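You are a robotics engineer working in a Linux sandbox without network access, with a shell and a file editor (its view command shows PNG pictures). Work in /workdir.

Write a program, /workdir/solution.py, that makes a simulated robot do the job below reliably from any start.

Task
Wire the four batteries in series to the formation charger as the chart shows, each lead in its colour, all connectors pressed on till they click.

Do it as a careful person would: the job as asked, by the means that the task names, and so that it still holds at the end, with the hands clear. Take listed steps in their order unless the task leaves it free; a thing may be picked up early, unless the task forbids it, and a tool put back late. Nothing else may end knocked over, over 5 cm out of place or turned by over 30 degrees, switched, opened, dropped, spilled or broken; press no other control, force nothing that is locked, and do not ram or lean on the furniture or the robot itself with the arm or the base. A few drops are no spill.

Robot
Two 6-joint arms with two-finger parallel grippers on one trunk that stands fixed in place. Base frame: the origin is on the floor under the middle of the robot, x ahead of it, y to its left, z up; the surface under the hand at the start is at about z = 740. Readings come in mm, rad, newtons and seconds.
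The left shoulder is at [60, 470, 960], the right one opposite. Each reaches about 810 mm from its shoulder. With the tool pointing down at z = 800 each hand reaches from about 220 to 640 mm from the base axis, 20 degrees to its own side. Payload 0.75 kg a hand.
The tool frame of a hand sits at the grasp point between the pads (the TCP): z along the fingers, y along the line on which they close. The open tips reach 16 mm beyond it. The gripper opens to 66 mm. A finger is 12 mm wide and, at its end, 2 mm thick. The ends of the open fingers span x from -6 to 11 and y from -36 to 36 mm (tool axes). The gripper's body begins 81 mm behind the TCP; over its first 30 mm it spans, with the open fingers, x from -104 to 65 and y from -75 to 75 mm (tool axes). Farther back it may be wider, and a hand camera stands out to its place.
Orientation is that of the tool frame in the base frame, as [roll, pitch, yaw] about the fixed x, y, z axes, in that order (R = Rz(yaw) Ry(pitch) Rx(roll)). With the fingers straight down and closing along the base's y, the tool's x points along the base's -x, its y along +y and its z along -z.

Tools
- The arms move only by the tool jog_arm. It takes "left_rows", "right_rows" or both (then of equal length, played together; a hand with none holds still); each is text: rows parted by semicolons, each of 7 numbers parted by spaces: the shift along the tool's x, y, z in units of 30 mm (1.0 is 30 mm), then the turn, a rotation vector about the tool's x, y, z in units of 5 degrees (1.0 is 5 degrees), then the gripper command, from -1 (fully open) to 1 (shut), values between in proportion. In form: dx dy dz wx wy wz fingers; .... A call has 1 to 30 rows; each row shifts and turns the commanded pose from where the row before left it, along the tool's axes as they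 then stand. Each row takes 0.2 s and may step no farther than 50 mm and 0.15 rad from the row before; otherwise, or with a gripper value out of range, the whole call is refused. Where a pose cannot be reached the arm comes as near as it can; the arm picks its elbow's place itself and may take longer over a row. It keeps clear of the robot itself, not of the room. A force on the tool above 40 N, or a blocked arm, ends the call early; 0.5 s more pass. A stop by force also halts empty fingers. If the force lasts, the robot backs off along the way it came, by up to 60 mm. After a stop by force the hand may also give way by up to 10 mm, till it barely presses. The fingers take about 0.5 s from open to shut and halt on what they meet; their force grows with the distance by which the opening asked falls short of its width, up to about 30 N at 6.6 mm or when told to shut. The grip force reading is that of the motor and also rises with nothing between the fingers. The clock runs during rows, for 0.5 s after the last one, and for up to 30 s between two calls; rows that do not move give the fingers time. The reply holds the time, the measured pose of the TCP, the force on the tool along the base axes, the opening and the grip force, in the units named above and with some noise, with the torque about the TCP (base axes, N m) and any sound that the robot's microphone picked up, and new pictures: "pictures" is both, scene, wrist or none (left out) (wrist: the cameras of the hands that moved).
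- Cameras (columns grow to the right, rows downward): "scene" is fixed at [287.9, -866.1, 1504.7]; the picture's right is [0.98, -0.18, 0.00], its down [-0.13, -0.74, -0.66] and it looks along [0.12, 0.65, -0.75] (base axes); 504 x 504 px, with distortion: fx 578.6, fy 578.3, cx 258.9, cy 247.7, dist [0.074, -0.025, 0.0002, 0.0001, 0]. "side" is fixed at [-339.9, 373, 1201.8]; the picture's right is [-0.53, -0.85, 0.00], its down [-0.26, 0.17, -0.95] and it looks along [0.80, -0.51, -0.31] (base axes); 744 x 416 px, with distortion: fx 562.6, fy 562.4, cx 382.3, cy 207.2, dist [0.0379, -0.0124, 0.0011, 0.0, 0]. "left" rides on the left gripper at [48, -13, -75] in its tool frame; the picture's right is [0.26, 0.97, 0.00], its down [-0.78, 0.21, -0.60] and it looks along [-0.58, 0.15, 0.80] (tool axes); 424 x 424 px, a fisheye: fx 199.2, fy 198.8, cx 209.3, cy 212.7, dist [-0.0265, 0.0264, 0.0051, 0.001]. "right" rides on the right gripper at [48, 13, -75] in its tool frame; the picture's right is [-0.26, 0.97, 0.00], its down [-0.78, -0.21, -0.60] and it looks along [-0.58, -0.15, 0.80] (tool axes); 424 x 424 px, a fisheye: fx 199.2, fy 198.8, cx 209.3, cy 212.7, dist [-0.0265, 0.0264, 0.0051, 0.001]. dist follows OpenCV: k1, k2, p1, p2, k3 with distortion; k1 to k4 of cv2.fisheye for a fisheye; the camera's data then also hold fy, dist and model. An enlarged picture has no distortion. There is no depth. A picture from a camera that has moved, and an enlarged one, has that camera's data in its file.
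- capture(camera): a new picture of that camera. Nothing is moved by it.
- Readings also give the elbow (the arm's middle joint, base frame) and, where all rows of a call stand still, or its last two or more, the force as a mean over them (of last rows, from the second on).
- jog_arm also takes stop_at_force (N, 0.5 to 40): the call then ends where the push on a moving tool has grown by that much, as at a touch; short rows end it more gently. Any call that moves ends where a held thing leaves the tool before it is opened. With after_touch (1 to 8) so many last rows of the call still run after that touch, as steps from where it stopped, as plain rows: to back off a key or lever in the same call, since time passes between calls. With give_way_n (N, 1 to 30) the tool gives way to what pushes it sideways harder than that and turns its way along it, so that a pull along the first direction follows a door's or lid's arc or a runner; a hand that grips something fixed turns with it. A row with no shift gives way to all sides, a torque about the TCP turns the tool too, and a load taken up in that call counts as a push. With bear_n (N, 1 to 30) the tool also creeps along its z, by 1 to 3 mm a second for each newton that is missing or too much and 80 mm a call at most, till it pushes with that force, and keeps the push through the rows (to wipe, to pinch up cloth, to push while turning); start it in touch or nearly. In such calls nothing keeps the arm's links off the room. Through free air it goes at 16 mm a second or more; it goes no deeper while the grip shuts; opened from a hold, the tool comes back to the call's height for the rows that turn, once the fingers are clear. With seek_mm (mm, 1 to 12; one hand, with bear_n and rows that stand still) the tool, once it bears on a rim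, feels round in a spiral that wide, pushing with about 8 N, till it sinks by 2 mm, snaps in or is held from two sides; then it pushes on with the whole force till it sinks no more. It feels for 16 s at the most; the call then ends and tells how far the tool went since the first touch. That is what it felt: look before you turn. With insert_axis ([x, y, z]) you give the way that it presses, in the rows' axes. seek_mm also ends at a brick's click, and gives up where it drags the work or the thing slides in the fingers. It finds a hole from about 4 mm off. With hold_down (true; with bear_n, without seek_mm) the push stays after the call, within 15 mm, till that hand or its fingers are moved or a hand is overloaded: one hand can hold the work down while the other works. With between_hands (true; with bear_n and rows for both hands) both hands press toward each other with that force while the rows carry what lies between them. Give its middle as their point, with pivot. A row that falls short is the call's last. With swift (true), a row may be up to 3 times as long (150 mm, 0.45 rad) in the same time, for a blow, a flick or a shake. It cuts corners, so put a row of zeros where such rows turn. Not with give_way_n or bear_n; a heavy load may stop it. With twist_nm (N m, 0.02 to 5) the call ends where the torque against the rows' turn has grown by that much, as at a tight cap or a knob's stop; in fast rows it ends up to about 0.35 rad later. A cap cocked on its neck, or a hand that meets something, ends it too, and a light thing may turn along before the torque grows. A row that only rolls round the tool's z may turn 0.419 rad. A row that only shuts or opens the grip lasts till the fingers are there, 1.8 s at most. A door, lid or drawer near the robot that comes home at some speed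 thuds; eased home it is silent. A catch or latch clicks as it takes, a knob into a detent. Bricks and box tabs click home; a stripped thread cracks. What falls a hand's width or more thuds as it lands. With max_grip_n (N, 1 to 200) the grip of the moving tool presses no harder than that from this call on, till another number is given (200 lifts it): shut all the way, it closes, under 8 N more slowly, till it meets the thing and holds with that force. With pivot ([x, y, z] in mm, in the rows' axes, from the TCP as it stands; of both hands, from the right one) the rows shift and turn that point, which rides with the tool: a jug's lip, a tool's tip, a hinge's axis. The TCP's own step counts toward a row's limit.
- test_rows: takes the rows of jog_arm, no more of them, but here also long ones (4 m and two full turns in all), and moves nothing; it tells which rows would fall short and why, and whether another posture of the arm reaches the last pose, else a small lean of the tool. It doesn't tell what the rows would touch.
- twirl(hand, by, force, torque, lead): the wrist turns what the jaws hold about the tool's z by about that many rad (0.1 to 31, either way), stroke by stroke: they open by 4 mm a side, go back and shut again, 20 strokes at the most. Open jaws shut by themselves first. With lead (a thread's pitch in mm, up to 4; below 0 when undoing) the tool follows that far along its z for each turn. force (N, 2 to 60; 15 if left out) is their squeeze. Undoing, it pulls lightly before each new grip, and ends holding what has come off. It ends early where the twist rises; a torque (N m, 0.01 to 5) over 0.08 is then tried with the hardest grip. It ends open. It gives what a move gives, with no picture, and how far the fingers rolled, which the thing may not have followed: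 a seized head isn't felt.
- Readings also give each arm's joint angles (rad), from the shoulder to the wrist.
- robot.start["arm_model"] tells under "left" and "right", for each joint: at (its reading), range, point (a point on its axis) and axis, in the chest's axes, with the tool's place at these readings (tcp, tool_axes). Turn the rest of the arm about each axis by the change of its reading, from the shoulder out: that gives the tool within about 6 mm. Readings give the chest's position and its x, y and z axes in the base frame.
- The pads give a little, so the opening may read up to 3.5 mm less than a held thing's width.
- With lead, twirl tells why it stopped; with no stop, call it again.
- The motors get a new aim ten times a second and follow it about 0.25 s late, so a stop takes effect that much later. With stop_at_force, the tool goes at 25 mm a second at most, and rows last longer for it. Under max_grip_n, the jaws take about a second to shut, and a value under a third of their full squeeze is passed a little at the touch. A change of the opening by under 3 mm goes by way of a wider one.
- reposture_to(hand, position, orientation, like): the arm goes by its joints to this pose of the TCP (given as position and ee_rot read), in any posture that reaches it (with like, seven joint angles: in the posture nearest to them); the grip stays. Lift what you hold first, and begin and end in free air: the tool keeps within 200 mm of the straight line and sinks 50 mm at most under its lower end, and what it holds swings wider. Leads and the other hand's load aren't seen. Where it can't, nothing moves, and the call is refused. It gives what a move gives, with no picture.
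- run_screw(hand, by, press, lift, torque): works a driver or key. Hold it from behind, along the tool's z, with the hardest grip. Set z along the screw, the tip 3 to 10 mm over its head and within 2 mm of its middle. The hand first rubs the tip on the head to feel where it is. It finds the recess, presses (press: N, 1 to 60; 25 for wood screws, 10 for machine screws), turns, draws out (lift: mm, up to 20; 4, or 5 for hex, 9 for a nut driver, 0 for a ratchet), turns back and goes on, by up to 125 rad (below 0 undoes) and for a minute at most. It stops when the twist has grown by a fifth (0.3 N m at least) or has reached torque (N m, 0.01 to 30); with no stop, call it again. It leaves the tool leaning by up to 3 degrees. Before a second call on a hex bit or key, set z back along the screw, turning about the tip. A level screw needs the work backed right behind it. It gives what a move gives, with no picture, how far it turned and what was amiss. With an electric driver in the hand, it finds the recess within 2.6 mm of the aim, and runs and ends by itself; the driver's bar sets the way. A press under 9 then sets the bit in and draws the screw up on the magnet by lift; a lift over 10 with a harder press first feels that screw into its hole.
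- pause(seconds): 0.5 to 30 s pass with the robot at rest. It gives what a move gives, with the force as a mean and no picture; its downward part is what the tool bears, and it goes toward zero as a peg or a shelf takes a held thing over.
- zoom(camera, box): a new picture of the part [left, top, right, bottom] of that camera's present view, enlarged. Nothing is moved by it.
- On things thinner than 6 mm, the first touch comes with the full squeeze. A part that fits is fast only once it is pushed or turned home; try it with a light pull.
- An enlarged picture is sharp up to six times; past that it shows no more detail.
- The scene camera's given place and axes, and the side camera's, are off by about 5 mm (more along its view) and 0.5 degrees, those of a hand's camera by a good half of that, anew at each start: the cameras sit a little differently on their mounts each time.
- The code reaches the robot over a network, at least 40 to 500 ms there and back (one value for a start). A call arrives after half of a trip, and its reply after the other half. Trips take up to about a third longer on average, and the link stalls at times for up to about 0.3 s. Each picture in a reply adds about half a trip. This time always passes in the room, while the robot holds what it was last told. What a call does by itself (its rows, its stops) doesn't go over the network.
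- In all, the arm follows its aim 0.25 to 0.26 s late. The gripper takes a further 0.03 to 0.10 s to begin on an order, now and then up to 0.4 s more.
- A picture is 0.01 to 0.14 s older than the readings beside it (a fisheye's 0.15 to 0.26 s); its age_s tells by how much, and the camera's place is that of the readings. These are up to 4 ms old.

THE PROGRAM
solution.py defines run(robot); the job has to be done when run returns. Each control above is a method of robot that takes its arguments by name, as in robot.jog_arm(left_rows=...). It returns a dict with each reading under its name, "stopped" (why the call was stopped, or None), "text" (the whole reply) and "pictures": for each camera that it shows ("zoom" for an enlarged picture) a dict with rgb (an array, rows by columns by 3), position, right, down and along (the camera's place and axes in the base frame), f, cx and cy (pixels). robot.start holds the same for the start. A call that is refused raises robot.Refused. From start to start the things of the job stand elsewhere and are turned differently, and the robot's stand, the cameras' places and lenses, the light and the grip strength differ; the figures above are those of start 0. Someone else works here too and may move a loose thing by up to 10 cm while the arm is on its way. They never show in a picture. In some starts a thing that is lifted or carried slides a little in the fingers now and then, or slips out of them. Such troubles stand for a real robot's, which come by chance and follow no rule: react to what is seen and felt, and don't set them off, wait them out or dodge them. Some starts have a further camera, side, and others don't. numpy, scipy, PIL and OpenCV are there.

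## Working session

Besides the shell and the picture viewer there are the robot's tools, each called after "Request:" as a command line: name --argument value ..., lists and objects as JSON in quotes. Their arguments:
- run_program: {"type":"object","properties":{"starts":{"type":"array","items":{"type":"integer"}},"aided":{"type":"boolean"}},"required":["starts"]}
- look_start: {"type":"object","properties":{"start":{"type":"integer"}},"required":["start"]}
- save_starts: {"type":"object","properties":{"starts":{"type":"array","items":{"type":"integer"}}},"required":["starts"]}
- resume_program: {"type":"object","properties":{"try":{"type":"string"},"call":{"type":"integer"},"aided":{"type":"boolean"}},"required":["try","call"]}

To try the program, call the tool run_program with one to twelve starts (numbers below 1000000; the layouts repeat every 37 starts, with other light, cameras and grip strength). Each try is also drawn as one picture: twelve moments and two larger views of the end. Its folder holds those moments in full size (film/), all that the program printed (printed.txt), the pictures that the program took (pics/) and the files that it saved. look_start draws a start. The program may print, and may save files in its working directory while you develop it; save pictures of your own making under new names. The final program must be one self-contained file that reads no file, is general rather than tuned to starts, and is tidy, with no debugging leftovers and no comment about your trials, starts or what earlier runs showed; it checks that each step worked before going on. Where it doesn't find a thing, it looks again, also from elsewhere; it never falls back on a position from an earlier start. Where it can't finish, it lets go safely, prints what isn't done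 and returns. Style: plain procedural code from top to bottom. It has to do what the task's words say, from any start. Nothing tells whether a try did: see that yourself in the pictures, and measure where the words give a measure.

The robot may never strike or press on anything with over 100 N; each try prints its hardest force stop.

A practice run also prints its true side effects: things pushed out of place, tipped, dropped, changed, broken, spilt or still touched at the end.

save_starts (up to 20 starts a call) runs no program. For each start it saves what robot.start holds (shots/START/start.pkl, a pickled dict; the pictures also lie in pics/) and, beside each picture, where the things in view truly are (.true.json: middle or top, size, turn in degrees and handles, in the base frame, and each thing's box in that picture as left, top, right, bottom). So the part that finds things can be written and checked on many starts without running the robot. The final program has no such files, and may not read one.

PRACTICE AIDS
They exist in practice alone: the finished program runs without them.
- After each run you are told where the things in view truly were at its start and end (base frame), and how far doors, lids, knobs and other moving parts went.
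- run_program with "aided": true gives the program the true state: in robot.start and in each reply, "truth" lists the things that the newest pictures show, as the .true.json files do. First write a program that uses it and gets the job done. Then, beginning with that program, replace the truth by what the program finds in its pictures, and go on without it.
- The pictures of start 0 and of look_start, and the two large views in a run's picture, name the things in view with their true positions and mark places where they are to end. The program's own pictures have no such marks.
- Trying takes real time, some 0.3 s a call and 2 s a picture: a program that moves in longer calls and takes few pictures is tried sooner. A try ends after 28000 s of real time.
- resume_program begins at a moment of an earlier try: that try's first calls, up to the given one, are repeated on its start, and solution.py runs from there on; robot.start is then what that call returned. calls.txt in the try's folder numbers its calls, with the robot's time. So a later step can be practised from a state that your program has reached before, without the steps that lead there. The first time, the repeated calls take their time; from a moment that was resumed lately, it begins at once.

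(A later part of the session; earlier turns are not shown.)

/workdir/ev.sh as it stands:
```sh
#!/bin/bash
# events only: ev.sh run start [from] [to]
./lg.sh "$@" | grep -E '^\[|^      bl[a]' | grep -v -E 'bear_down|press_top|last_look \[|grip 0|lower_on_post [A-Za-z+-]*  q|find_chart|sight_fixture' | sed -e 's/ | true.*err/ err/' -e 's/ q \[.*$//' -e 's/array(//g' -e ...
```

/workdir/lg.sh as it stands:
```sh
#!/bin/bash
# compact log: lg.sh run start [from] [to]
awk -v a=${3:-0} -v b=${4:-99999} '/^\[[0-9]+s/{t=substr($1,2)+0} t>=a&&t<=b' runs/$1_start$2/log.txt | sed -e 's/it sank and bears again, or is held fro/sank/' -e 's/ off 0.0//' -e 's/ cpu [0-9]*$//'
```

```bash
cd /workdir && ./ev.sh 026 67 100 | grep -v -E '^\[[0-9]*s\] (examine True|take lean)' 
```

```text
[148s] observe blue
[169s] observe blue
[169s] opt 0.12+2.08 left [129. 407.] charger- lean 0 s 11.0 around -22  anchor [147. 365.] 
[187s] opt 0.39+2.08 left [128. 407.] charger- lean -24 s 11.0 around 30  anchor [147. 365.] 
[213s] lift FAILED 
[229s] observe blue
[229s] opt 0.42+2.33 left [202. 411.] charger- lean -24 s 11.0 around -38  anchor [147. 365.] 
[250s] opt 1.57+2.33 left [203. 411.] charger- lean -24 s 14.0 around -30  anchor [147. 365.] 
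[282s] lay True from [131. 410.] to [147. 365.] root at [147. 363. 976.] 
[303s] plug charger- CLICKED 
[315s] observe blue
[315s] opt 3.46+0.00 left [173. 383.] D- lean -100 s 14.0 around 180 MOVE anchor [ 62. 220.] 
[334s] opt 1.65+0.00 left [168. 377.] D- lean -24 s 30.2 around 82  anchor [ 62. 220.] 
[343s] last_look gone 
[348s] take FAILED 
[360s] observe blue
[360s] opt 3.98+0.00 left [145. 350.] D- lean -90 s 11.0 around -173 MOVE anchor [ 62. 220.] 
[380s] opt 4.71+0.00 left [146. 351.] D- lean 90 s 5.5 around 15 MOVE anchor [ 62. 220.] 
[411s] resting_poses (147.0,365.0,753.1) tilt 90 top@120 boot@-148/75 
[433s] set_down done 
[446s] observe blue
[446s] opt 1.47+0.00 left [137. 363.] D- lean 51 s 30.2 around -15  anchor [ 62. 220.] 
[460s] opt 2.29+0.00 left [137. 363.] D- lean 44 s 30.2 around 7  anchor [ 62. 220.] 
[520s] plug D- CLICKED 
[537s] observe red
[537s] opt 0.14+1.13 left [ 54. 362.] charger+ lean -12 s 11.0 around 165  anchor [-103.  385.]
[555s] opt 0.28+1.13 left [ 53. 361.] charger+ lean -12 s 11.0 around -173  anchor [-103.  385.] 
[592s] lay True from [-153.  317.] to [-103.  385.] root at [-104.  388.  974.] 
[617s] plug charger+ CLICKED 
[630s] observe red
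[630s] opt 3.53+0.00 left [-129.  335.] A+ lean -80 s 11.0 around 158  anchor [-62. 220.]
[653s] opt 3.31+0.00 left [-131.  334.] A+ lean -140 s 11.0 around 45 MOVE anchor [-62. 220.]
[681s] resting_poses (-133.0,355.0,760.4) tilt 90 top@60 boot@-30/-45 
[696s] set_down done 
[709s] observe red
[709s] opt 3.69+0.00 left [-142.  358.] A+ lean 90 s 5.5 around -75 MOVE anchor [-62. 220.]
[729s] opt 5.61+0.00 left [-143.  358.] A+ lean -100 s 30.2 around 82 MOVE anchor [-62. 220.]
[753s] resting_poses (-103.0,375.0,753.1) tilt 90 top@45 boot@-45/-8 
[766s] set_down done 
[779s] observe red
[779s] opt 1.87+0.00 left [-103.  365.] A+ lean 51 s 30.2 around -75  anchor [-62. 220.] 
[798s] opt 3.48+0.00 left [-103.  365.] A+ lean 51 s 30.2 around -75  anchor [-62. 220.] 
[861s] plug A+ CLICKED 
[886s] observe black
      bla (-133.2,-265.7,756.1) tilt 2 top@22 boot@-121/1 flaw 0.19 -> ([  44, -225.]), 18.2, True)
      bla (44.3,-225.3,756.0) tilt 0 top@115 boot@-61/0 flaw 0.20 -> ([-133, -266.]), 18.2, True)
      bla (93.5,-245.1,755.9) tilt 2 top@165 boot@31/1 flaw 0.21 -> ([176, -68.]), 18.2, True)
      bla (252.6,-273.2,756.2) tilt 8 top@174 boot@-111/-2 flaw 0.25 -> ([ 111, -398.]), 60.9, True)
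      bla (175.8,-68.3,756.4) tilt 9 top@-134 boot@-162/-8 flaw 0.28 -> ([  93, -245.]), 18.2, True)
      bla (111.0,-398.4,756.7) tilt 7 top@132 boot@57/-2 flaw 0.30 -> ([ 253, -273.]), 60.9, True)
[886s] opt 0.40+2.94 right [  93. -245.] C- lean -24 s 11.0 around 30  anchor [  97. -215.] 
[917s] opt 0.45+2.94 right [  94. -246.] C- lean -24 s 11.0 around 15  anchor [  97. -215.] 
[948s] lay True from [176. -68.] to [  97. -215.] root at [  99. -216.  975.] 
[984s] plug C- CLICKED 
[1001s] observe black
      bla (-133.0,-265.6,756.5) tilt 1 top@15 boot@-120/1 flaw 0.17 -> ([  44, -225.]), 67.2, True)
      bla (44.3,-225.4,755.4) tilt 1 top@160 boot@-60/1 flaw 0.20 -> ([-133, -266.]), 67.2, True)
      bla (252.6,-273.3,756.9) tilt 7 top@170 boot@-112/-1 flaw 0.20 -> ([ 111, -399.]), 68.9, True)
      bla (113.7,-168.6,751.4) tilt 96 top@14 boot@104/4 flaw 0.22 -> ([ 62, -36.]), 67.2, False)
      bla (111.4,-398.6,755.9) tilt 8 top@128 boot@56/-2 flaw 0.26 -> ([ 253, -273.]), 68.9, True)
[1001s] opt NONE of 1 
[1001s] opt 0.54+4.23 right [ 62. -36.] C- lean 24 s 11.0 around -150  anchor [ -13. -195.] 
[1040s] !! jog_arm None pop
[1049s] lay True from [  97. -215.] to [ -13. -195.] root at [ -14. -198.  973.] 
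[1090s] plug C- CLICKED 
[1090s] replug done C- 
[1107s] observe black
      bla (253.0,-273.1,755.9) tilt 4 top@178 boot@-111/-1 flaw 0.21 -> ([ 111, -398.]), 83.8, True)
      bla (44.4,-224.5,755.4) tilt 1 top@104 boot@-60/0 flaw 0.23 -> ([-133, -266.]), 31.0, True)
      bla (-133.0,-265.5,756.7) tilt 2 top@-4 boot@-120/1 flaw 0.24 -> ([  44, -225.]), 31.0, True)
      bla (110.7,-398.0,756.6) tilt 5 top@134 boot@55/-1 flaw 0.29 -> ([ 253, -273.]), 83.8, True)
      bla (39.1,-173.6,750.3) tilt 90 top@98 boot@8/0 flaw 0.58 -> ([ 62, -36.]), 31.0, False)
[1107s] opt 5.67+0.00 right [  39. -174.] D+ lean -90 s 5.5 around 82 MOVE anchor [ 62. -36.] 
[1139s] examine False (39.1,-173.6,750.3) tilt 90 top@98 boot@8/0 flaw 0.58 err [-8.9 11.4 -0.7] tilt 90 yaw 53.0 
[1162s] observe black
      bla (-133.0,-265.4,756.4) tilt 2 top@18 boot@-121/1 flaw 0.21 -> ([  45, -224.]), 67.2, True)
      bla (44.5,-224.4,755.7) tilt 2 top@-165 boot@-60/0 flaw 0.23 -> ([-133, -265.]), 67.2, True)
      bla (252.7,-273.4,756.5) tilt 5 top@-164 boot@-111/-3 flaw 0.30 -> ([ 111, -398.]), 67.2, True)
      bla (110.9,-398.3,756.7) tilt 4 top@119 boot@56/-2 flaw 0.33 -> ([ 253, -273.]), 67.2, True)
      bla (47.7,-185.3,751.2) tilt 91 top@-37 boot@53/-10 flaw 0.39 -> ([ 62, -36.]), 84.2, False)
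[1162s] opt NONE of 1 
[1162s] opt 0.55+4.57 right [ 62. -36.] C- lean 24 s 11.0 around -142  anchor [ -43. -215.] 
[1207s] !! jog_arm None pop
[1217s] lay True from [  39. -174.] to [ -43. -215.] root at [ -46. -216.  974.] 
[1250s] plug C- CLICKED 
[1250s] replug done C- 
[1267s] observe black
      bla (252.7,-273.4,756.4) tilt 4 top@-170 boot@-111/-2 flaw 0.22 -> ([ 111, -398.]), 83.1, True)
      bla (44.3,-224.9,755.3) tilt 0 top@98 boot@-59/0 flaw 0.22 -> ([-133, -266.]), 60.5, True)
      bla (-133.0,-265.6,756.6) tilt 2 top@11 boot@-120/1 flaw 0.26 -> ([  44, -225.]), 60.5, True)
      bla (110.6,-397.9,756.7) tilt 6 top@140 boot@55/-1 flaw 0.29 -> ([ 253, -273.]), 83.1, True)
      bla (-8.5,-184.0,754.8) tilt 73 top@-93 boot@-158/-55 flaw 0.32 -> ([ 62, -36.]), 60.5, False)
[1267s] opt 0.37+0.00 right [  -9. -184.] D+ lean 35 s 11.0 around -142  anchor [ 62. -36.] 
[1308s] opt 8.29+0.00 right [  -9. -184.] D+ lean 125 s 5.5 around 38 MOVE anchor [ 62. -36.] 
[1337s] resting_poses (127.0,-195.0,761.5) tilt 135 top@-120 boot@-73/34 
[1359s] set_down done 
[1378s] observe black
      bla (44.5,-225.1,755.4) tilt 1 top@-176 boot@-60/1 flaw 0.19 -> ([-133, -266.]), 65.4, True)
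      bla (-133.0,-265.7,756.7) tilt 2 top@6 boot@-121/1 flaw 0.20 -> ([  45, -225.]), 65.4, True)
      bla (118.1,-182.1,751.4) tilt 89 top@-161 boot@-70/46 flaw 0.22 -> ([ 62, -36.]), 65.4, False)
      bla (253.7,-273.3,755.7) tilt 5 top@176 boot@-112/-1 flaw 0.24 -> ([ 111, -399.]), 68.0, True)
      bla (111.3,-398.5,755.8) tilt 5 top@118 boot@56/-2 flaw 0.28 -> ([ 254, -273.]), 68.0, True)
[1378s] opt 2.77+0.00 right [ 118. -182.] D+ lean -57 s 30.2 around -150  anchor [ 62. -36.] 
[1399s] opt 3.81+0.00 right [ 118. -183.] D+ lean -57 s 30.2 around -158  anchor [ 62. -36.] 
[1428s] take FAILED 
[1443s] observe black
      bla (253.1,-273.0,754.8) tilt 3 top@170 boot@-111/-1 flaw 0.13 -> ([ 111, -398.]), 51.9, False)
      bla (-133.5,-265.3,755.7) tilt 3 top@33 boot@-121/3 flaw 0.16 -> ([  44, -225.]), 51.9, True)
      bla (44.1,-225.0,755.3) tilt 2 top@144 boot@-59/1 flaw 0.17 -> ([-134, -265.]), 51.9, True)
      bla (111.0,-398.2,756.0) tilt 5 top@108 boot@58/-3 flaw 0.30 -> ([ 253, -273.]), 51.9, False)
      bla (122.1,-142.3,753.6) tilt 78 top@-111 boot@-18/13 flaw 0.34 -> ([ 62, -36.]), 70.9, True)
[1443s] opt NONE of 1 
[1443s] opt 0.27+4.77 right [ 62. -36.] C- lean 24 s 11.0 around -142  anchor [  97. -215.] 
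[1480s] !! jog_arm None pop
[1489s] lay True from [ 118. -182.] to [  97. -215.] root at [  96. -216.  975.] 
[1518s] plug C- CLICKED 
[1518s] replug done C- 
[1568s] observe black
      bla (44.3,-224.7,755.5) tilt 1 top@116 boot@-59/1 flaw 0.21 -> ([-133, -266.]), 6.2, True)
      bla (102.5,-198.9,751.1) tilt 91 top@174 boot@91/85 flaw 0.21 -> ([ 111, -398.]), 6.2, False)
      bla (-133.0,-265.5,756.5) tilt 2 top@17 boot@-121/2 flaw 0.23 -> ([  44, -225.]), 6.2, True)
      bla (110.5,-398.1,757.4) tilt 6 top@128 boot@55/-2 flaw 0.37 -> ([ 103, -199.]), 6.2, False)
      bla (25.6,174.1,756.9) tilt 113 top@-179 boot@138/59 flaw 1.59 -> ([ 62, -36.]), 9.2, False)
[1568s] opt NONE of 1 
[1568s] opt 0.47+4.96 right [ 62. -36.] C- lean 24 s 11.0 around -142  anchor [ -13. -235.] 
[1609s] !! jog_arm None pop
[1619s] lay True from [  97. -215.] to [ -13. -235.] root at [ -15. -237.  972.] 
[1660s] !! jog_arm stopped in row 3 (right hand): the force on the tool passed its limit at 40 N (the readings are from after the stop) snap
[1664s] plug C- CLICKED 
[1664s] replug done C- 
[1684s] observe black
      bla (252.6,-273.1,756.3) tilt 4 top@-170 boot@-112/-2 flaw 0.21 -> ([ 111, -398.]), 69.6, True)
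      bla (43.8,-224.5,755.2) tilt 2 top@-32 boot@-58/-2 flaw 0.25 -> ([-133, -265.]), 25.7, True)
      bla (-133.1,-265.5,756.6) tilt 2 top@7 boot@-120/1 flaw 0.27 -> ([  44, -225.]), 25.7, True)
      bla (110.6,-398.0,756.7) tilt 5 top@137 boot@56/-1 flaw 0.27 -> ([ 253, -273.]), 69.6, True)
      bla (23.0,-201.0,752.3) tilt 96 top@122 boot@-175/78 flaw 0.29 -> ([ 62, -36.]), 25.7, False)
[1684s] opt 0.08+0.82 right [-133. -265.] B+ lean 0 s 11.0 around -158  anchor [-123. -215.]
[1714s] opt 0.20+0.82 right [-133. -265.] B+ lean 0 s 11.0 around -158  anchor [-123. -215.] 
[1747s] lay True from [  44. -225.] to [-123. -215.] root at [-123. -215.  979.] 
[1767s] plug B+ CLICKED 
[1785s] observe black
      bla (-102.4,-213.3,751.9) tilt 92 top@-34 boot@-121/50 flaw 0.16 -> ([-62, -36.]), 32.9, True)
      bla (253.6,-273.3,756.0) tilt 5 top@-175 boot@-111/-2 flaw 0.23 -> ([ 112, -399.]), 104.9, True)
      bla (23.0,-200.7,750.9) tilt 89 top@122 boot@-144/82 flaw 0.23 -> ([ 62, -36.]), 32.9, False)
      bla (111.6,-398.6,755.3) tilt 5 top@117 boot@56/-2 flaw 0.30 -> ([ 254, -273.]), 104.9, True)
[1785s] opt 1.10+0.00 right [-102. -213.] A- lean 44 s 30.2 around -38  anchor [-62. -36.] 
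[1810s] opt 1.72+0.00 right [-103. -213.] A- lean 44 s 30.2 around -38  anchor [-62. -36.] 
[1894s] plug A- CLICKED 
[1915s] observe black
      bla (251.8,-273.6,757.6) tilt 6 top@-154 boot@-110/-5 flaw 0.15 -> ([ 110, -398.]), 137.9, True)
      bla (110.4,-397.9,757.4) tilt 6 top@141 boot@55/-0 flaw 0.19 -> ([ 252, -274.]), 137.9, True)
      bla (23.1,-201.0,751.5) tilt 92 top@122 boot@-164/81 flaw 0.21 -> ([ 62, -36.]), 137.9, True)
[1915s] opt 0.15+4.59 right [ 110. -398.] B- lean 0 s 11.0 around 23  anchor [ -63. -295.] 
[1937s] opt 0.17+4.59 right [ 111. -398.] B- lean 0 s 11.0 around 165  anchor [ -63. -295.] 
[1976s] lay True from [ 252. -274.] to [ -63. -295.] root at [ -62. -300.  977.] 
[2014s] plug B- CLICKED 
[2034s] observe black
      bla (-94.3,-301.5,751.2) tilt 90 top@-173 boot@97/9 flaw 0.15 -> ([ -62, -124.]), 13.5, True)
      bla (22.3,-201.2,752.0) tilt 87 top@124 boot@30/50 flaw 0.22 -> ([ 62, -36.]), 13.5, False)
[2034s] opt 1.99+0.00 right [ -94. -302.] C+ lean 51 s 30.2 around -75  anchor [ -62. -124.] 
[2050s] opt 2.81+0.00 right [ -94. -302.] C+ lean 51 s 30.2 around -60  anchor [ -62. -124.] 
[2100s] plug C+ CLICKED 
[2100s] END 9 clicked;
```

```bash
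cd /workdir && ./ev.sh 026 40 100 | grep -v -E '^\[[0-9]*s\] (examine True|take lean)' 
```

```text
[157s] observe blue
[184s] observe blue
[184s] opt 0.24+1.92 left [-140.  372.] charger- lean -12 s 11.0 around 158  anchor [-23. 375.] 
[208s] opt 0.38+1.92 left [-141.  372.] charger- lean -12 s 11.0 around 30  anchor [-23. 375.] 
[238s] lay True from [ 65. 416.] to [-23. 375.] root at [-22. 374. 976.] 
[259s] plug charger- CLICKED 
[272s] observe blue
[272s] opt 1.33+0.00 left [ -3. 374.] D- lean 51 s 30.2 around 120  anchor [ 62. 220.] 
[288s] opt 2.55+0.00 left [ -4. 374.] D- lean 44 s 30.2 around 128  anchor [ 62. 220.] 
[369s] plug D- CLICKED 
[388s] observe red
[388s] opt 0.18+1.21 left [ 53. 362.] charger+ lean 12 s 11.0 around 165  anchor [-103.  385.] 
[406s] opt 0.40+1.21 left [ 54. 362.] charger+ lean 12 s 14.0 around 172  anchor [-103.  385.] 
[436s] lay True from [-152.  319.] to [-103.  385.] root at [-103.  385.  976.] 
[467s] plug charger+ CLICKED 
[479s] observe red
[479s] opt 1.90+0.00 left [-98. 408.] A+ lean 57 s 30.2 around -112  anchor [-62. 220.] 
[493s] opt 3.27+0.00 left [-98. 409.] A+ lean 51 s 8.0 around -120  anchor [-62. 220.]
[578s] plug A+ UNCLICKED 
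[578s] opt 0.14+0.00 left [-62. 124.] A+ lean 0 s 11.0 around -158  anchor [-62. 220.] 
[645s] plug A+ CLICKED 
[645s] replug done A+ 
[669s] observe black
      bla (-141.9,-328.1,755.5) tilt 1 top@109 boot@36/-0 flaw 0.15 -> ([  62, -284.]), 1.4, True)
      bla (-145.3,-277.6,756.2) tilt 2 top@61 boot@-174/1 flaw 0.18 -> ([  82, -169.]), 1.4, False)
      bla (62.0,-283.8,752.5) tilt 2 top@113 boot@-137/1 flaw 0.21 -> ([-142, -328.]), 1.4, True)
      bla (-14.2,-190.4,754.3) tilt 0 top@-170 boot@-49/0 flaw 0.26 -> ([ 108, -132.]), 1.7, True)
      bla (108.2,-131.9,758.8) tilt 44 top@40 boot@144/13 flaw 0.30 -> ([ -14, -190.]), 1.7, True)
      bla (82.5,-169.5,759.3) tilt 37 top@-24 boot@29/-24 flaw 0.38 -> ([-145, -278.]), 1.4, False)
[669s] opt 0.35+2.22 right [ -14. -190.] C- lean 24 s 11.0 around -8  anchor [  17. -215.] 
[695s] opt 0.66+2.22 right [ -14. -190.] C- lean 35 s 11.0 around -15  anchor [  17. -215.] 
[728s] lay True from [ 108. -132.] to [  17. -215.] root at [  18. -217.  977.] 
[759s] lower_on_post C- FAILED
[761s] look_in_hand lean 35 s 12.6 off 0.7 around -13 mouth moved [ 0.  -0.   0.3] now (101.5,-83.5,880.5) tilt 19 top@163 boot@-104/1 err [ 0.5 -0.5 
[791s] lower_on_post C- FAILED
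[794s] look_in_hand lean 35 s 12.8 off 0.7 around -12 mouth moved [-0.   0.   0.2] now (138.5,-80.8,835.4) tilt 0 top@-142 boot@-105/-0 err [-1.5 -0.8
[834s] plug C- CLICKED
[849s] observe black
      bla (-141.0,-328.0,754.6) tilt 1 top@19 boot@35/-1 flaw 0.16 -> ([  63, -284.]), 39.2, True)
      bla (62.7,-283.6,754.3) tilt 1 top@140 boot@-137/-0 flaw 0.18 -> ([-141, -328.]), 39.2, True)
      bla (16.6,-201.5,750.0) tilt 90 top@-149 boot@121/8 flaw 0.22 -> ([ 62, -36.]), 3.9, False)
      bla (112.6,-130.2,757.7) tilt 11 top@58 boot@76/-10 flaw 0.36 -> ([  85, -169.]), 3.9, False)
      bla (84.8,-168.7,751.2) tilt 92 top@-16 boot@-101/66 flaw 0.44 -> ([ 113, -130.]), 3.9, False)
[849s] opt NONE of 0 
[849s] opt 0.23+3.49 right [ 62. -36.] C- lean -24 s 11.0 around 165  anchor [  17. -215.] 
[888s] !! jog_arm None pop
[897s] lay True from [  17. -215.] to [  17. -215.] root at [  17. -215.  974.] 
[940s] plug C- CLICKED 
[940s] replug done C- 
[959s] observe black
      bla (-141.9,-328.1,755.6) tilt 0 top@-177 boot@35/0 flaw 0.16 -> ([  62, -284.]), 46.8, True)
      bla (62.3,-284.0,752.5) tilt 2 top@88 boot@-138/1 flaw 0.18 -> ([-142, -328.]), 46.8, True)
      bla (3.8,-198.7,749.8) tilt 90 top@-121 boot@149/45 flaw 0.19 -> ([ 109, -132.]), 8.9, False)
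      bla (108.6,-131.8,758.7) tilt 42 top@40 boot@127/-2 flaw 0.36 -> ([   4, -199.]), 8.9, False)
      bla (83.8,-168.4,751.7) tilt 87 top@-15 boot@84/74 flaw 0.50 -> ([ 62, -36.]), 8.9, False)
[959s] opt NONE of 1 
[959s] opt 0.22+3.04 right [ 62. -36.] C- lean -24 s 11.0 around 165  anchor [  97. -215.] 
[994s] !! jog_arm None pop
[1005s] lay True from [  17. -215.] to [  97. -215.] root at [  95. -216.  974.] 
[1028s] plug C- CLICKED 
[1028s] replug done C- 
[1046s] observe black
      bla (-142.1,-328.4,755.4) tilt 1 top@95 boot@35/-1 flaw 0.17 -> ([  62, -284.]), 36.7, True)
      bla (62.4,-284.2,752.5) tilt 2 top@98 boot@-139/1 flaw 0.19 -> ([-142, -328.]), 36.7, True)
      bla (79.2,-213.0,756.1) tilt 22 top@-110 boot@75/22 flaw 0.24 -> ([ 62, -36.]), 24.4, False)
      bla (107.9,-124.6,755.7) tilt 73 top@-21 boot@67/-6 flaw 0.40 -> ([  81, -174.]), 24.4, False)
      bla (81.4,-174.3,750.9) tilt 91 top@-34 boot@54/59 flaw 0.60 -> ([ 108, -125.]), 24.4, False)
[1046s] opt 0.78+0.00 right [  79. -213.] D+ lean -35 s 14.0 around 180  anchor [ 62. -36.] 
[1076s] opt 7.96+0.00 right [  79. -214.] D+ lean 140 s 8.0 around 142 MOVE anchor [ 62. -36.]
[1101s] resting_poses (17.0,-205.0,761.0) tilt 130 top@-90 boot@39/-37 
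[1114s] set_down done 
[1131s] observe black
      bla (67.9,-281.0,752.1) tilt 1 top@109 boot@-137/0 flaw 0.16 -> ([-142, -328.]), 35.2, True)
      bla (-142.0,-328.4,755.3) tilt 1 top@147 boot@35/0 flaw 0.17 -> ([  68, -281.]), 35.2, True)
      bla (38.6,-209.8,748.7) tilt 92 top@-102 boot@168/-15 flaw 0.20 -> ([ 62, -36.]), 1.2, False)
      bla (111.6,-130.5,752.7) tilt 23 top@50 boot@135/-2 flaw 0.37 -> ([  84, -169.]), 1.2, False)
      bla (83.8,-168.8,750.3) tilt 90 top@-13 boot@-157/90 flaw 0.57 -> ([ 112, -131.]), 1.2, False)
[1131s] opt NONE of 0 
[1131s] opt 0.24+3.99 right [ 62. -36.] C- lean 24 s 11.0 around -15  anchor [  17. -215.] 
[1177s] take FAILED 
[1198s] check_posts ['charger-', 'D-', 'charger+', 'A+', 'C-'] 
[1198s] replug done C-
[1221s] observe black
      bla (-141.8,-328.3,755.4) tilt 1 top@146 boot@35/0 flaw 0.15 -> ([  68, -281.]), 40.1, True)
      bla (38.7,-209.7,747.7) tilt 96 top@-100 boot@169/-5 flaw 0.19 -> ([ 62, -36.]), 13.8, False)
      bla (67.6,-280.7,752.3) tilt 1 top@114 boot@-138/0 flaw 0.21 -> ([-142, -328.]), 40.1, True)
      bla (107.7,-132.4,759.3) tilt 40 top@38 boot@139/9 flaw 0.33 -> ([  83, -169.]), 13.8, False)
      bla (83.5,-168.7,754.8) tilt 78 top@-15 boot@-122/53 flaw 0.43 -> ([ 108, -132.]), 13.8, False)
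[1221s] opt 2.38+0.00 right [  39. -210.] D+ lean 57 s 5.5 around -98  anchor [ 62. -36.] 
[1245s] opt 2.87+0.00 right [  39. -210.] D+ lean 44 s 30.2 around -105  anchor [ 62. -36.] 
[1266s] take FAILED 
[1266s] opt 0.24+4.45 right [ 62. -36.] C- lean -24 s 11.0 around 165  anchor [  17. -215.] 
[1284s] !! jog_arm None pop
[1292s] lay True from [  39. -210.] to [  17. -215.] root at [  16. -216.  972.] 
[1340s] plug C- CLICKED 
[1340s] replug done C- 
[1358s] observe black
      bla (-141.8,-327.8,756.3) tilt 1 top@164 boot@34/1 flaw 0.16 -> ([  68, -281.]), 51.5, True)
      bla (67.9,-280.8,752.6) tilt 1 top@93 boot@-138/1 flaw 0.18 -> ([-142, -328.]), 51.5, True)
      bla (-12.9,-204.4,756.3) tilt 2 top@-86 boot@78/2 flaw 0.24 -> ([ 111, -131.]), 16.1, True)
      bla (110.5,-131.3,754.8) tilt 30 top@45 boot@132/-2 flaw 0.31 -> ([ -13, -204.]), 16.1, True)
      bla (84.1,-168.6,750.5) tilt 90 top@-12 boot@-105/90 flaw 0.55 -> ([ 62, -36.]), 16.1, False)
[1358s] opt NONE of 1 
[1358s] opt 0.21+4.10 right [ 62. -36.] C- lean -24 s 11.0 around 165  anchor [  97. -215.] 
[1385s] !! jog_arm None pop
[1395s] lay True from [  17. -215.] to [  97. -215.] root at [  95. -216.  972.] 
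[1436s] plug C- CLICKED 
[1436s] replug done C- 
[1460s] observe black
      bla (-141.9,-328.0,756.3) tilt 1 top@162 boot@35/1 flaw 0.17 -> ([  68, -281.]), 27.2, True)
      bla (68.0,-280.9,752.3) tilt 2 top@90 boot@-138/1 flaw 0.18 -> ([-142, -328.]), 27.2, True)
      bla (68.0,-211.8,754.7) tilt 2 top@-72 boot@85/2 flaw 0.21 -> ([ 110, -131.]), 2.5, False)
      bla (110.3,-131.4,755.5) tilt 30 top@44 boot@134/0 flaw 0.33 -> ([  68, -212.]), 2.5, False)
      bla (81.0,-176.2,754.3) tilt 106 top@28 boot@-23/65 flaw 0.80 -> ([ 62, -36.]), 2.5, False)
[1460s] opt 0.15+0.86 right [  68. -281.] B+ lean 0 s 14.0 around -158  anchor [-123. -215.]
[1490s] opt 0.22+0.86 right [  68. -281.] B+ lean 0 s 11.0 around 180  anchor [-123. -215.] 
[1522s] lay True from [-142. -328.] to [-123. -215.] root at [-124. -217.  977.] 
[1542s] plug B+ CLICKED 
[1558s] observe black
      bla (-128.1,-186.7,751.0) tilt 90 top@-154 boot@116/15 flaw 0.15 -> ([-62, -36.]), 31.0, True)
      bla (90.0,-170.5,752.6) tilt 1 top@105 boot@54/-1 flaw 0.17 -> ([ 110, -131.]), 6.1, False)
      bla (68.1,-211.6,754.6) tilt 1 top@-113 boot@85/1 flaw 0.21 -> ([ 62, -36.]), 6.1, False)
      bla (110.3,-130.8,754.0) tilt 23 top@41 boot@155/10 flaw 0.34 -> ([  90, -170.]), 6.1, False)
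[1558s] opt 2.40+0.00 right [-128. -187.] A- lean 70 s 30.2 around -67  anchor [-62. -36.] 
[1589s] opt 3.64+0.00 right [-128. -187.] A- lean 63 s 30.2 around -67  anchor [-62. -36.]
[1642s] plug A- CLICKED 
[1668s] observe black
      bla (89.0,-171.5,754.4) tilt 3 top@151 boot@55/0 flaw 0.17 -> ([ 112, -130.]), 11.3, False)
      bla (67.7,-212.2,755.1) tilt 1 top@-99 boot@72/1 flaw 0.19 -> ([ 62, -36.]), 11.3, False)
      bla (111.9,-130.0,753.2) tilt 13 top@46 boot@75/-11 flaw 0.30 -> ([  89, -171.]), 11.3, False)
[1668s] opt 0.38+4.20 right [  89. -171.] B- lean 12 s 11.0 around -142  anchor [ -63. -295.] 
[1706s] opt NONE of 1 
[1727s] observe black
      bla (90.4,-171.2,754.9) tilt 1 top@125 boot@56/-0 flaw 0.13 -> ([ 113, -130.]), 2.1, False)
      bla (68.7,-211.9,756.3) tilt 179 top@2 boot@87/0 flaw 0.21 -> ([ 62, -36.]), 2.1, True)
      bla (112.7,-130.3,756.8) tilt 11 top@57 boot@77/-11 flaw 0.36 -> ([  90, -171.]), 2.1, False)
[1727s] opt 2.31+4.92 right [  90. -171.] B- lean 12 s 11.0 around -150  anchor [ -63. -295.] 
[1766s] opt NONE of 1 
[1790s] observe black
      bla (89.7,-170.9,753.2) tilt 1 top@129 boot@54/-0 flaw 0.12 -> ([ 112, -131.]), 6.0, False)
      bla (68.0,-212.1,754.5) tilt 2 top@-96 boot@86/2 flaw 0.20 -> ([ 62, -36.]), 6.0, False)
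      bla (111.7,-130.6,754.3) tilt 10 top@52 boot@75/-9 flaw 0.23 -> ([  90, -171.]), 6.0, False)
[1790s] opt 0.46+5.78 right [  90. -171.] B- lean 12 s 11.0 around -142  anchor [ -63. -295.] 
[1813s] opt 1.24+5.78 right [  90. -171.] B- lean -12 s 30.2 around -75  anchor [ -63. -295.] 
[1852s] lay True from [ 112. -131.] to [ -63. -295.] root at [ -62. -303.  970.] 
[1899s] plug B- CLICKED 
[1914s] observe black
      bla (-96.1,-306.3,749.9) tilt 92 top@132 boot@-140/54 flaw 0.16 -> ([ -62, -124.]), 42.0, True)
      bla (68.3,-212.5,755.8) tilt 179 top@61 boot@89/1 flaw 0.28 -> ([ 62, -36.]), 42.0, False)
[1914s] opt 1.68+0.00 right [ -96. -306.] C+ lean 44 s 30.2 around 38  anchor [ -62. -124.] 
[1929s] opt 2.02+0.00 right [ -96. -306.] C+ lean 44 s 30.2 around 30  anchor [ -62. -124.] 
[1961s] take FAILED 
[1976s] observe black
      bla (68.3,-212.0,756.4) tilt 1 top@-171 boot@93/0 flaw 0.25 -> ([-111, -177.]), 4.4, True)
      bla (-110.9,-177.3,749.9) tilt 92 top@131 boot@-139/-3 flaw 0.28 -> ([  68, -212.]), 4.4, True)
[1976s] opt NONE of 0 
[1976s] opt 0.03+4.23 right [ -62. -124.] C+ lean -12 s 11.0 around 158  anchor [  17. -295.]
[2006s] !! jog_arm None pop
[2017s] lay True from [ -96. -306.] to [  17. -295.] root at [  16. -298.  975.] 
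[2051s] plug C+ CLICKED 
[2051s] replug done B-
[2070s] observe black
      bla (-18.3,-299.0,749.3) tilt 90 top@115 boot@-155/58 flaw 0.14 -> ([  62, -124.]), 25.3, True)
      bla (67.5,-211.5,754.3) tilt 176 top@128 boot@87/3 flaw 0.21 -> ([ 62, -36.]), 25.3, False)
[2070s] opt 1.95+0.00 right [ -18. -299.] B- lean 70 s 11.0 around 23  anchor [  62. -124.] 
[2091s] opt 3.34+0.00 right [ -18. -299.] B- lean 100 s 8.0 around 30 MOVE anchor [  62. -124.]
[2106s] END 8 clicked;
```

```bash
cd /workdir && ./ev.sh 026 51 100 | grep -v -E '^\[[0-9]*s\] (examine True|take lean)' | awk '/^      bla/{n++; printf "%s %s%s f%s>%s%s%s|", $2,$3,$4,$8,$10,$11,$12 $13; next} {if(n)print ""; n=0; print}' | sed -e 's/\.[0-9]\([,)]\)/\1/g' -e 's/\.\]//g' -e 's/(\[//g' -e 's/\(True\|False\))//g' | cut -c1-330 > /tmp/o; cat > ev2.sh <<'EOF'
#!/bin/bash
./ev.sh "$@" | grep -v -E '^\[[0-9]*s\] (examine True|take lean|observe|replug|set_down)' | awk '/^      bla/{n++; printf "%s t%s %s f%s>%s%s%s|", $2,$4,$5,$8,$10,$11,$12 $13; next} {if(n)print ""; n=0; print}' | sed -e 's/\.[0-9]\([,)]\)/\1/g' -e 's/\.\]//g' -e 's/(\[//g' -e 's/\(True\|False\))//g' -e 's/top@/@/g' -e 's/ anchor \[/ a[/' -e 's/root at.*//' | cut -c1-330
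EOF
chmod +x ev2.sh; ./ev2.sh 026 51 100
```

```text
[189s] opt 0.29+1.67 left [ 63. 415 charger- lean 12 s 11.0 around 7  a[ 27. 385 
[211s] opt 0.29+1.67 left [ 62. 416 charger- lean 12 s 11.0 around -8  a[ 27. 385 
[252s] lay True from [-143.  372 to [ 27. 385 
[291s] plug charger- CLICKED 
[304s] opt 1.87+0.00 left [ 44. 389 D- lean -63 s 30.2 around -128  a[ 62. 220 
[322s] opt 3.39+0.00 left [ 43. 389 D- lean -70 s 30.2 around -128  a[ 62. 220 
[376s] plug D- CLICKED 
[398s] opt 0.30+1.14 left [-158.  317 charger+ lean 12 s 11.0 around -142  a[-103.  385 
[419s] opt 0.56+1.14 left [-158.  317 charger+ lean 12 s 14.0 around -150  a[-103.  385 
[447s] lay True from [-122.  138 to [-103.  385 
[487s] plug charger+ CLICKED 
[500s] opt 3.11+0.00 left [-106.  360 A+ lean -112 s 8.0 around 75 MOVE a[-62. 220
[521s] opt 4.27+0.00 left [-105.  360 A+ lean 112 s 5.5 around -98 MOVE a[-62. 220
[550s] resting_poses (-133,355,755) tilt 82 @60 boot@-29/-7 
[589s] opt 1.42+0.00 left [-125.  342 A+ lean -44 s 30.2 around 68  a[-62. 220 
[608s] opt 3.60+0.00 left [-125.  342 A+ lean -51 s 30.2 around 68  a[-62. 220 
[637s] take FAILED 
[654s] opt 3.98+0.00 left [-130.  329 A+ lean -63 s 30.2 around 60  a[-62. 220 
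[675s] opt 5.33+0.00 left [-130.  329 A+ lean -63 s 30.2 around 53  a[-62. 220
[726s] plug A+ CLICKED 
(-143,-329,756) t3 @66 f0.13>74,-301),2,|(74,-301,754) t3 @113 f0.15>-144,-329),2,|(-115,-219,755) t1 @52 f0.16>23,-302),15,|(23,-302,755) t1 @115 f0.21>-115,-219),15,|(194,-351,755) t1 @94 f0.24>58,-286),2,|(58,-286,755) t94 @50 f0.50>194,-351),2,|
[753s] opt 0.15+2.05 right [-115. -219 C- lean 12 s 11.0 around -15  a[ 127. -215
[783s] opt 0.15+2.05 right [-115. -219 C- lean 12 s 11.0 around -15  a[ 127. -215 
[816s] lay True from [  23. -302 to [ 127. -215 
[835s] plug C- CLICKED 
(-143,-329,755) t2 @58 f0.13>60,-285),5,|(73,-301,753) t2 @44 f0.18>196,-351),5,|(137,-204,750) t93 @-1 f0.20>62,-36),60,|(195,-351,754) t2 @152 f0.22>74,-301),5,|(60,-284,755) t2 @174 f0.31>-144,-329),5,|
[855s] opt 4.60+0.00 right [ 138. -204 D+ lean -112 s 8.0 around -142 MOVE a[ 62. -36
[890s] opt 4.37+0.00 right [ 138. -205 D+ lean 100 s 8.0 around 30 MOVE a[ 62. -36
[918s] resting_poses (127,-195,755) tilt 100 @-105 boot@-31/59 
(-143,-329,755) t2 @71 f0.15>74,-302),2,|(74,-301,753) t1 @72 f0.21>-144,-329),2,|(195,-351,755) t1 @130 f0.22>59,-286),2,|(159,-190,750) t90 @-22 f0.30>62,-36),65,|(59,-285,755) t110 @54 f0.53>195,-351),2,|
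[956s] opt 6.07+0.00 right [ 160. -191 D+ lean -90 s 14.0 around 158 MOVE a[ 62. -36 
[987s] resume lead [  5. -32.  65.  -8. -30. -14
[993s] opt 6.03+0.00 right [ 160. -191 D+ lean 90 s 5.5 around -22 MOVE a[ 62. -36
[1028s] take FAILED 
(74,-301,754) t0 @34 f0.18>-144,-329),43,|(-143,-329,754) t1 @45 f0.19>74,-302),43,|(195,-351,755) t1 @126 f0.22>59,-286),43,|(171,-219,751) t93 @18 f0.22>62,-36),72,|(59,-285,756) t71 @55 f0.59>196,-351),43,|
[1046s] opt 6.54+0.00 right [ 171. -220 D+ lean 100 s 8.0 around 53 MOVE a[ 62. -36
[1082s] opt 6.53+0.00 right [ 171. -221 D+ lean -112 s 8.0 around -158 MOVE a[ 62. -36
[1105s] resting_poses (127,-195,758) tilt 111 @-105 boot@-55/59 
(-144,-329,755) t2 @11 f0.14>59,-286),0,|(74,-301,754) t2 @48 f0.17>196,-351),0,|(196,-351,753) t2 @-164 f0.21>74,-302),0,|(133,-196,750) t90 @-52 f0.24>62,-36),101,|(59,-286,754) t104 @63 f0.57>-144,-329),0,|
[1144s] opt 6.83+0.00 right [ 133. -196 D+ lean -80 s 30.2 around 135 MOVE a[ 62. -36
[1183s] opt 7.46+0.00 right [ 134. -197 D+ lean 90 s 5.5 around -38 MOVE a[ 62. -36
[1199s] last_look gone 
[1205s] take FAILED 
[1205s] opt 0.19+2.76 right [ 62. -36 C- lean -12 s 11.0 around 158  a[  17. -215 
[1220s] !! jog_arm None pop
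[1231s] lay True from [ 133. -196 to [  17. -215 
[1271s] plug C- CLICKED 
(196,-351,754) t2 @142 f0.28>74,-302),5,|(74,-301,753) t2 @88 f0.29>196,-351),5,|(59,-284,756) t3 @177 f0.32>-144,-329),5,|(19,-236,751) t80 @103 f0.38>62,-36),19,|(-143,-329,755) t3 @64 f0.39>60,-285),5,|
[1324s] opt 2.87+0.00 right [  19. -236 D+ lean -70 s 30.2 around -150  a[ 62. -36 
[1356s] opt 3.13+0.00 right [  19. -236 D+ lean -63 s 30.2 around -173  a[ 62. -36
[1386s] take FAILED 
(74,-302,754) t2 @61 f0.17>61,-285),8,|(21,-236,749) t90 @-86 f0.29>-144,-329),8,|(60,-284,756) t1 @142 f0.33>74,-302),8,|(-144,-329,756) t0 @67 f0.42>21,-236),8,|
[1482s] opt NONE of 0 
[1482s] opt 0.12+3.53 right [ 62. -36 C- lean -12 s 11.0 around 158  a[  87. -195 
[1535s] !! jog_arm None pop
[1546s] lay True from [  19. -236 to [  87. -195 
[1565s] plug C- CLICKED 
(80,-216,750) t90 @-57 f0.27>62,-36),19,|(196,-351,754) t2 @134 f0.29>67,-296),29,|(-144,-329,755) t3 @69 f0.40>-96,83),19,|(67,-296,757) t114 @152 f0.56>196,-351),29,|(-95,82,758) t52 @-104 f1.25>-144,-329),19,|
[1652s] opt 1.44+0.00 right [  81. -217 D+ lean 51 s 14.0 around 7  a[ 62. -36 
[1715s] opt 1.97+0.00 right [  81. -216 D+ lean 51 s 14.0 around -0  a[ 62. -36 
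[1810s] plug D+ UNCLICKED 
[1810s] opt 0.32+0.00 right [62. 36 D+ lean -24 s 11.0 around 172  a[ 62. -36 
[1891s] plug D+ UNCLICKED 
[1891s] opt 0.20+0.00 right [62. 36 D+ lean 24 s 11.0 around -15  a[ 62. -36 
[1917s] take FAILED 
[1940s] check_posts ['charger-', 'D-', 'charger+', 'A+', 'C-', 'D+'] 
(74,-301,754) t3 @93 f0.24>196,-351),11,|(196,-351,754) t2 @160 f0.31>75,-301),11,|(-143,-329,756) t3 @55 f0.33>60,-285),11,|(59,-285,756) t7 @-169 f0.34>-144,-329),11,|
[1998s] opt 0.17+0.87 right [-144. -329 B+ lean 0 s 11.0 around -158  a[-123. -215
[2027s] opt 0.17+0.88 right [-144. -329 B+ lean 0 s 11.0 around -165  a[-123. -215 
[2058s] lay True from [  60. -285 to [-123. -215 
[2093s] plug B+ CLICKED 
[2101s] END 6 clicked;
```

```bash
cd /workdir && sleep 1; ./ev2.sh 026 56 100
```

```text
(-147,-71,756) t1 @-46 f0.11>None|(-111,-23,756) t2 @-76 f0.23>None|
[217s] opt 0.67+1.91 left [148. 366 charger- lean 12 s 14.0 around -22  a[-23. 375 
[248s] opt 0.67+1.91 left [148. 367 charger- lean 12 s 11.0 around -15  a[-23. 375 
[292s] lay True from [119. 172 to [-23. 375 
[330s] plug charger- CLICKED 
[343s] opt 3.55+0.00 left [-26. 376 D- lean 57 s 30.2 around -90  a[ 62. 220 
[365s] opt 2.58+0.00 left [-27. 377 D- lean 51 s 30.2 around -75  a[ 62. 220 
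[425s] plug D- CLICKED 
[441s] opt 0.19+1.29 left [ 52. 362 charger+ lean -12 s 11.0 around 23  a[-103.  385 
[463s] opt 0.23+1.29 left [ 52. 362 charger+ lean -12 s 11.0 around 7  a[-103.  385 
[491s] lay True from [-152.  317 to [-103.  385 
[529s] plug charger+ CLICKED 
[543s] opt 1.75+0.00 left [-115.  383 A+ lean 51 s 30.2 around -105  a[-62. 220 
[562s] opt 2.87+0.00 left [-116.  382 A+ lean 51 s 30.2 around -83  a[-62. 220 
[625s] plug A+ CLICKED 
[643s] resume lead [  1.  28. -77.  -2.  33. -10
(-111,-24,756) t2 @-65 f0.05>-148,-73),66,|(-147,-73,756) t2 @-49 f0.09>-112,-24),66,|(52,-338,756) t1 @122 f0.11>-151,-383),11,|(63,-284,756) t1 @113 f0.13>-141,-329),11,|(-151,-383,755) t2 @-16 f0.16>53,-339),11,|(-141,-329,756) t1 @132 f0.30>63,-285),11,|
[648s] opt 0.09+0.92 right [  53. -339 C- lean 0 s 11.0 around 23  a[ 137. -205
[677s] opt 0.15+0.92 right [  53. -339 C- lean 0 s 11.0 around -173  a[ 137. -205
[715s] lay True from [-151. -383 to [ 137. -205 
[752s] plug C- CLICKED 
(-147,-72,754) t1 @-32 f0.11>-111,-24),67,|(63,-284,756) t1 @118 f0.12>-142,-328),78,|(-142,-328,756) t1 @36 f0.12>64,-284),78,|(-111,-24,755) t1 @-28 f0.14>-148,-73),67,|(133,-228,752) t89 @-114 f0.15>62,-36),67,|
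[786s] opt 1.33+0.00 right [ 133. -229 D+ lean 44 s 30.2 around -105  a[ 62. -36 
[813s] resume lead [  2. -16.  51.  -6. -24.  17
[813s] opt 1.99+0.00 right [ 134. -229 D+ lean 44 s 30.2 around -105  a[ 62. -36 
[839s] take FAILED 
(-141,-328,756) t2 @60 f0.11>64,-285),93,|(63,-284,756) t0 @81 f0.12>-142,-328),93,|(134,-229,751) t88 @-112 f0.13>62,-36),66,|(-147,-73,755) t2 @-49 f0.13>-111,-25),66,|(-110,-25,756) t1 @39 f0.21>-147,-73),66,|
[857s] opt 1.45+0.00 right [ 134. -229 D+ lean -51 s 30.2 around 75  a[ 62. -36 
[886s] opt 1.78+0.00 right [ 134. -229 D+ lean 51 s 5.5 around -105  a[ 62. -36 
[959s] plug D+ CLICKED 
[974s] resume lead [  5. -33.  54. -12. -28.  13
(-147,-72,756) t1 @-54 f0.09>-111,-24),65,|(-111,-24,756) t0 @-3 f0.10>-148,-73),65,|(63,-284,756) t1 @72 f0.11>-142,-328),65,|(-142,-328,755) t1 @-3 f0.12>64,-284),65,|
[979s] opt 0.46+1.46 right [-148.  -73 B+ lean 0 s 14.0 around 23  a[-123. -215
[1004s] opt 0.50+1.46 right [-148.  -73 B+ lean 0 s 14.0 around 172  a[-123. -215
[1040s] lay True from [-111.  -24 to [-123. -215 
[1061s] lower_on_post B+ FAILED
[1065s] look_in_hand lean 27 s 14.8 off 0.4 around 166 mouth moved [-6.8 -0.  -1.3] now (-128,-52,829) tilt 21 @-62 boot@-132/-8 err [-0.5  0
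[1100s] plug B+ CLICKED 
(-122,-215,751) t91 @122 f0.10>-62,-36),56,|(-141,-328,756) t1 @26 f0.12>64,-284),56,|(63,-284,756) t1 @85 f0.13>-142,-328),56,|
[1114s] opt 3.41+0.00 right [-123. -215 A- lean 100 s 8.0 around 38 MOVE a[-62. -36
[1141s] opt 3.42+0.00 right [-123. -215 A- lean 100 s 8.0 around 30 MOVE a[-62. -36
[1162s] resting_poses (-133,-195,753) tilt 90 @-60 boot@30/60 
(63,-284,756) t1 @101 f0.11>-142,-328),74,|(-108,-183,757) t126 @19 f0.11>-62,-36),74,|(-142,-328,757) t2 @46 f0.14>64,-285),74,|
[1201s] opt 4.07+0.00 right [-109. -184 A- lean -90 s 11.0 around 7 MOVE a[-62. -36
[1236s] opt 6.17+0.00 right [-109. -183 A- lean -100 s 5.5 around -120 MOVE a[-62. -36
[1263s] resting_poses (-133,-195,753) tilt 90 @-60 boot@30/30 
(63,-284,756) t1 @123 f0.13>-142,-328),79,|(-141,-328,756) t1 @38 f0.13>64,-284),79,|(-110,-167,751) t93 @138 f0.28>-62,-36),79,|
[1301s] opt 2.14+0.00 right [-110. -168 A- lean 63 s 30.2 around -67  a[-62. -36 
[1326s] opt 8.01+0.00 right [-111. -167 A- lean -112 s 5.5 around -53 MOVE a[-62. -36
[1345s] !! jog_arm stopped in row 3 (right hand): the force on the tool passed its limit at 44 N (the readings are from after the stop) None
[1351s] take FAILED 
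(63,-284,756) t1 @122 f0.14>-141,-328),92,|(-141,-328,757) t1 @29 f0.14>64,-284),92,|(-120,-139,752) t83 @-54 f0.39>-62,-36),92,|
[1368s] opt 3.93+0.00 right [-121. -140 A- lean -70 s 5.5 around 98  a[-62. -36 
[1391s] opt 6.72+0.00 right [-121. -138 A- lean -70 s 8.0 around 165  a[-62. -36
[1411s] !! jog_arm stopped in row 4 (right hand): the force on the tool passed its limit at 46 N (the readings are from after the stop) None
[1418s] take FAILED 
[1418s] opt 0.11+2.04 right [-62. -36 B+ lean 0 s 11.0 around 158  a[ -63. -215
[1436s] !! jog_arm None pop
[1447s] lay True from [-121. -140 to [ -63. -215 
[1483s] plug B+ CLICKED 
(-141,-328,755) t1 @32 f0.12>64,-284),78,|(63,-284,756) t1 @95 f0.12>-142,-328),78,|(-89,-185,751) t92 @10 f0.20>-62,-36),78,|
[1498s] opt 2.83+0.00 right [ -90. -186 A- lean -70 s 8.0 around -53  a[-62. -36 
[1522s] opt 6.16+0.00 right [ -90. -186 A- lean 90 s 5.5 around 30 MOVE a[-62. -36
[1553s] resting_poses (-133,-195,753) tilt 90 @-60 boot@29/59 
(63,-284,756) t1 @112 f0.10>-142,-329),76,|(-142,-328,756) t1 @40 f0.11>64,-285),76,|(-114,-178,757) t177 @51 f0.18>-62,-36),76,|
[1595s] opt 8.35+0.00 right [-114. -179 A- lean -140 s 8.0 around -105 MOVE a[-62. -36
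[1624s] opt 8.91+0.00 right [-115. -179 A- lean -160 s 8.0 around 165 MOVE a[-62. -36
[1652s] resting_poses (-133,-195,761) tilt 130 @-75 boot@-97/48 
(-141,-328,756) t1 @-0 f0.13>64,-285),89,|(63,-284,756) t1 @110 f0.14>-141,-328),89,|(-138,-161,755) t75 @63 f0.60>-62,-36),89,|
[1688s] opt 2.01+0.00 right [-139. -162 A- lean -70 s 11.0 around 23  a[-62. -36 
[1710s] opt 10.94+0.00 right [-132. -158 A- lean 140 s 5.5 around -60 MOVE a[-62. -36
[1740s] resting_poses (-133,-195,759) tilt 120 @-75 boot@-148/26 
(63,-284,756) t1 @113 f0.09>-142,-328),66,|(-142,-328,756) t2 @22 f0.13>64,-284),66,|(-131,-190,757) t2 @9 f0.20>-62,-36),66,|
[1778s] opt 0.07+0.00 right [-132. -191 A- lean 0 s 11.0 around -165  a[-62. -36 
[1797s] opt 9.64+0.00 right [-131. -191 A- lean -140 s 11.0 around 45 MOVE a[-62. -36
[1823s] resting_poses (-133,-195,759) tilt 120 @-60 boot@-176/-38 
[1843s] opt 0.14+2.39 right [-62. -36 B+ lean 0 s 11.0 around 158  a[ -23. -215
[1864s] !! jog_arm None pop
[1874s] lay True from [-132. -198 to [ -23. -215 
[1914s] plug B+ CLICKED 
(-142,-328,755) t1 @31 f0.12>64,-284),94,|(63,-284,756) t1 @106 f0.12>-142,-328),94,|(-66,-206,751) t89 @17 f0.14>-62,-36),94,|
[1929s] opt 2.45+0.00 right [ -66. -206 A- lean -70 s 8.0 around -60  a[-62. -36 
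[1949s] opt 3.65+0.00 right [ -66. -207 A- lean -70 s 8.0 around -60  a[-62. -36
[1949s] travel FAILED 
[1949s] take FAILED 
(-141,-328,756) t1 @15 f0.13>64,-285),65,|(63,-284,756) t1 @123 f0.14>-142,-328),65,|(-66,-206,751) t88 @17 f0.14>-62,-36),65,|
[1975s] opt 0.01+3.95 right [  64. -285 C+ lean 0 s 11.0 around 23  a[  27. -295
[1996s] opt 0.01+3.95 right [  64. -285 C+ lean 0 s 11.0 around 165  a[  27. -295 
[2032s] lay True from [-142. -328 to [  27. -295 
[2069s] plug C+ CLICKED 
(12,-284,759) t155 @-138 f0.16>62,-124),61,|(-66,-206,750) t90 @17 f0.19>-62,-36),61,|
[2084s] opt 2.49+0.00 right [  13. -285 B- lean 100 s 11.0 around 158 MOVE a[  62. -124
[2102s] END 8 clicked;
```

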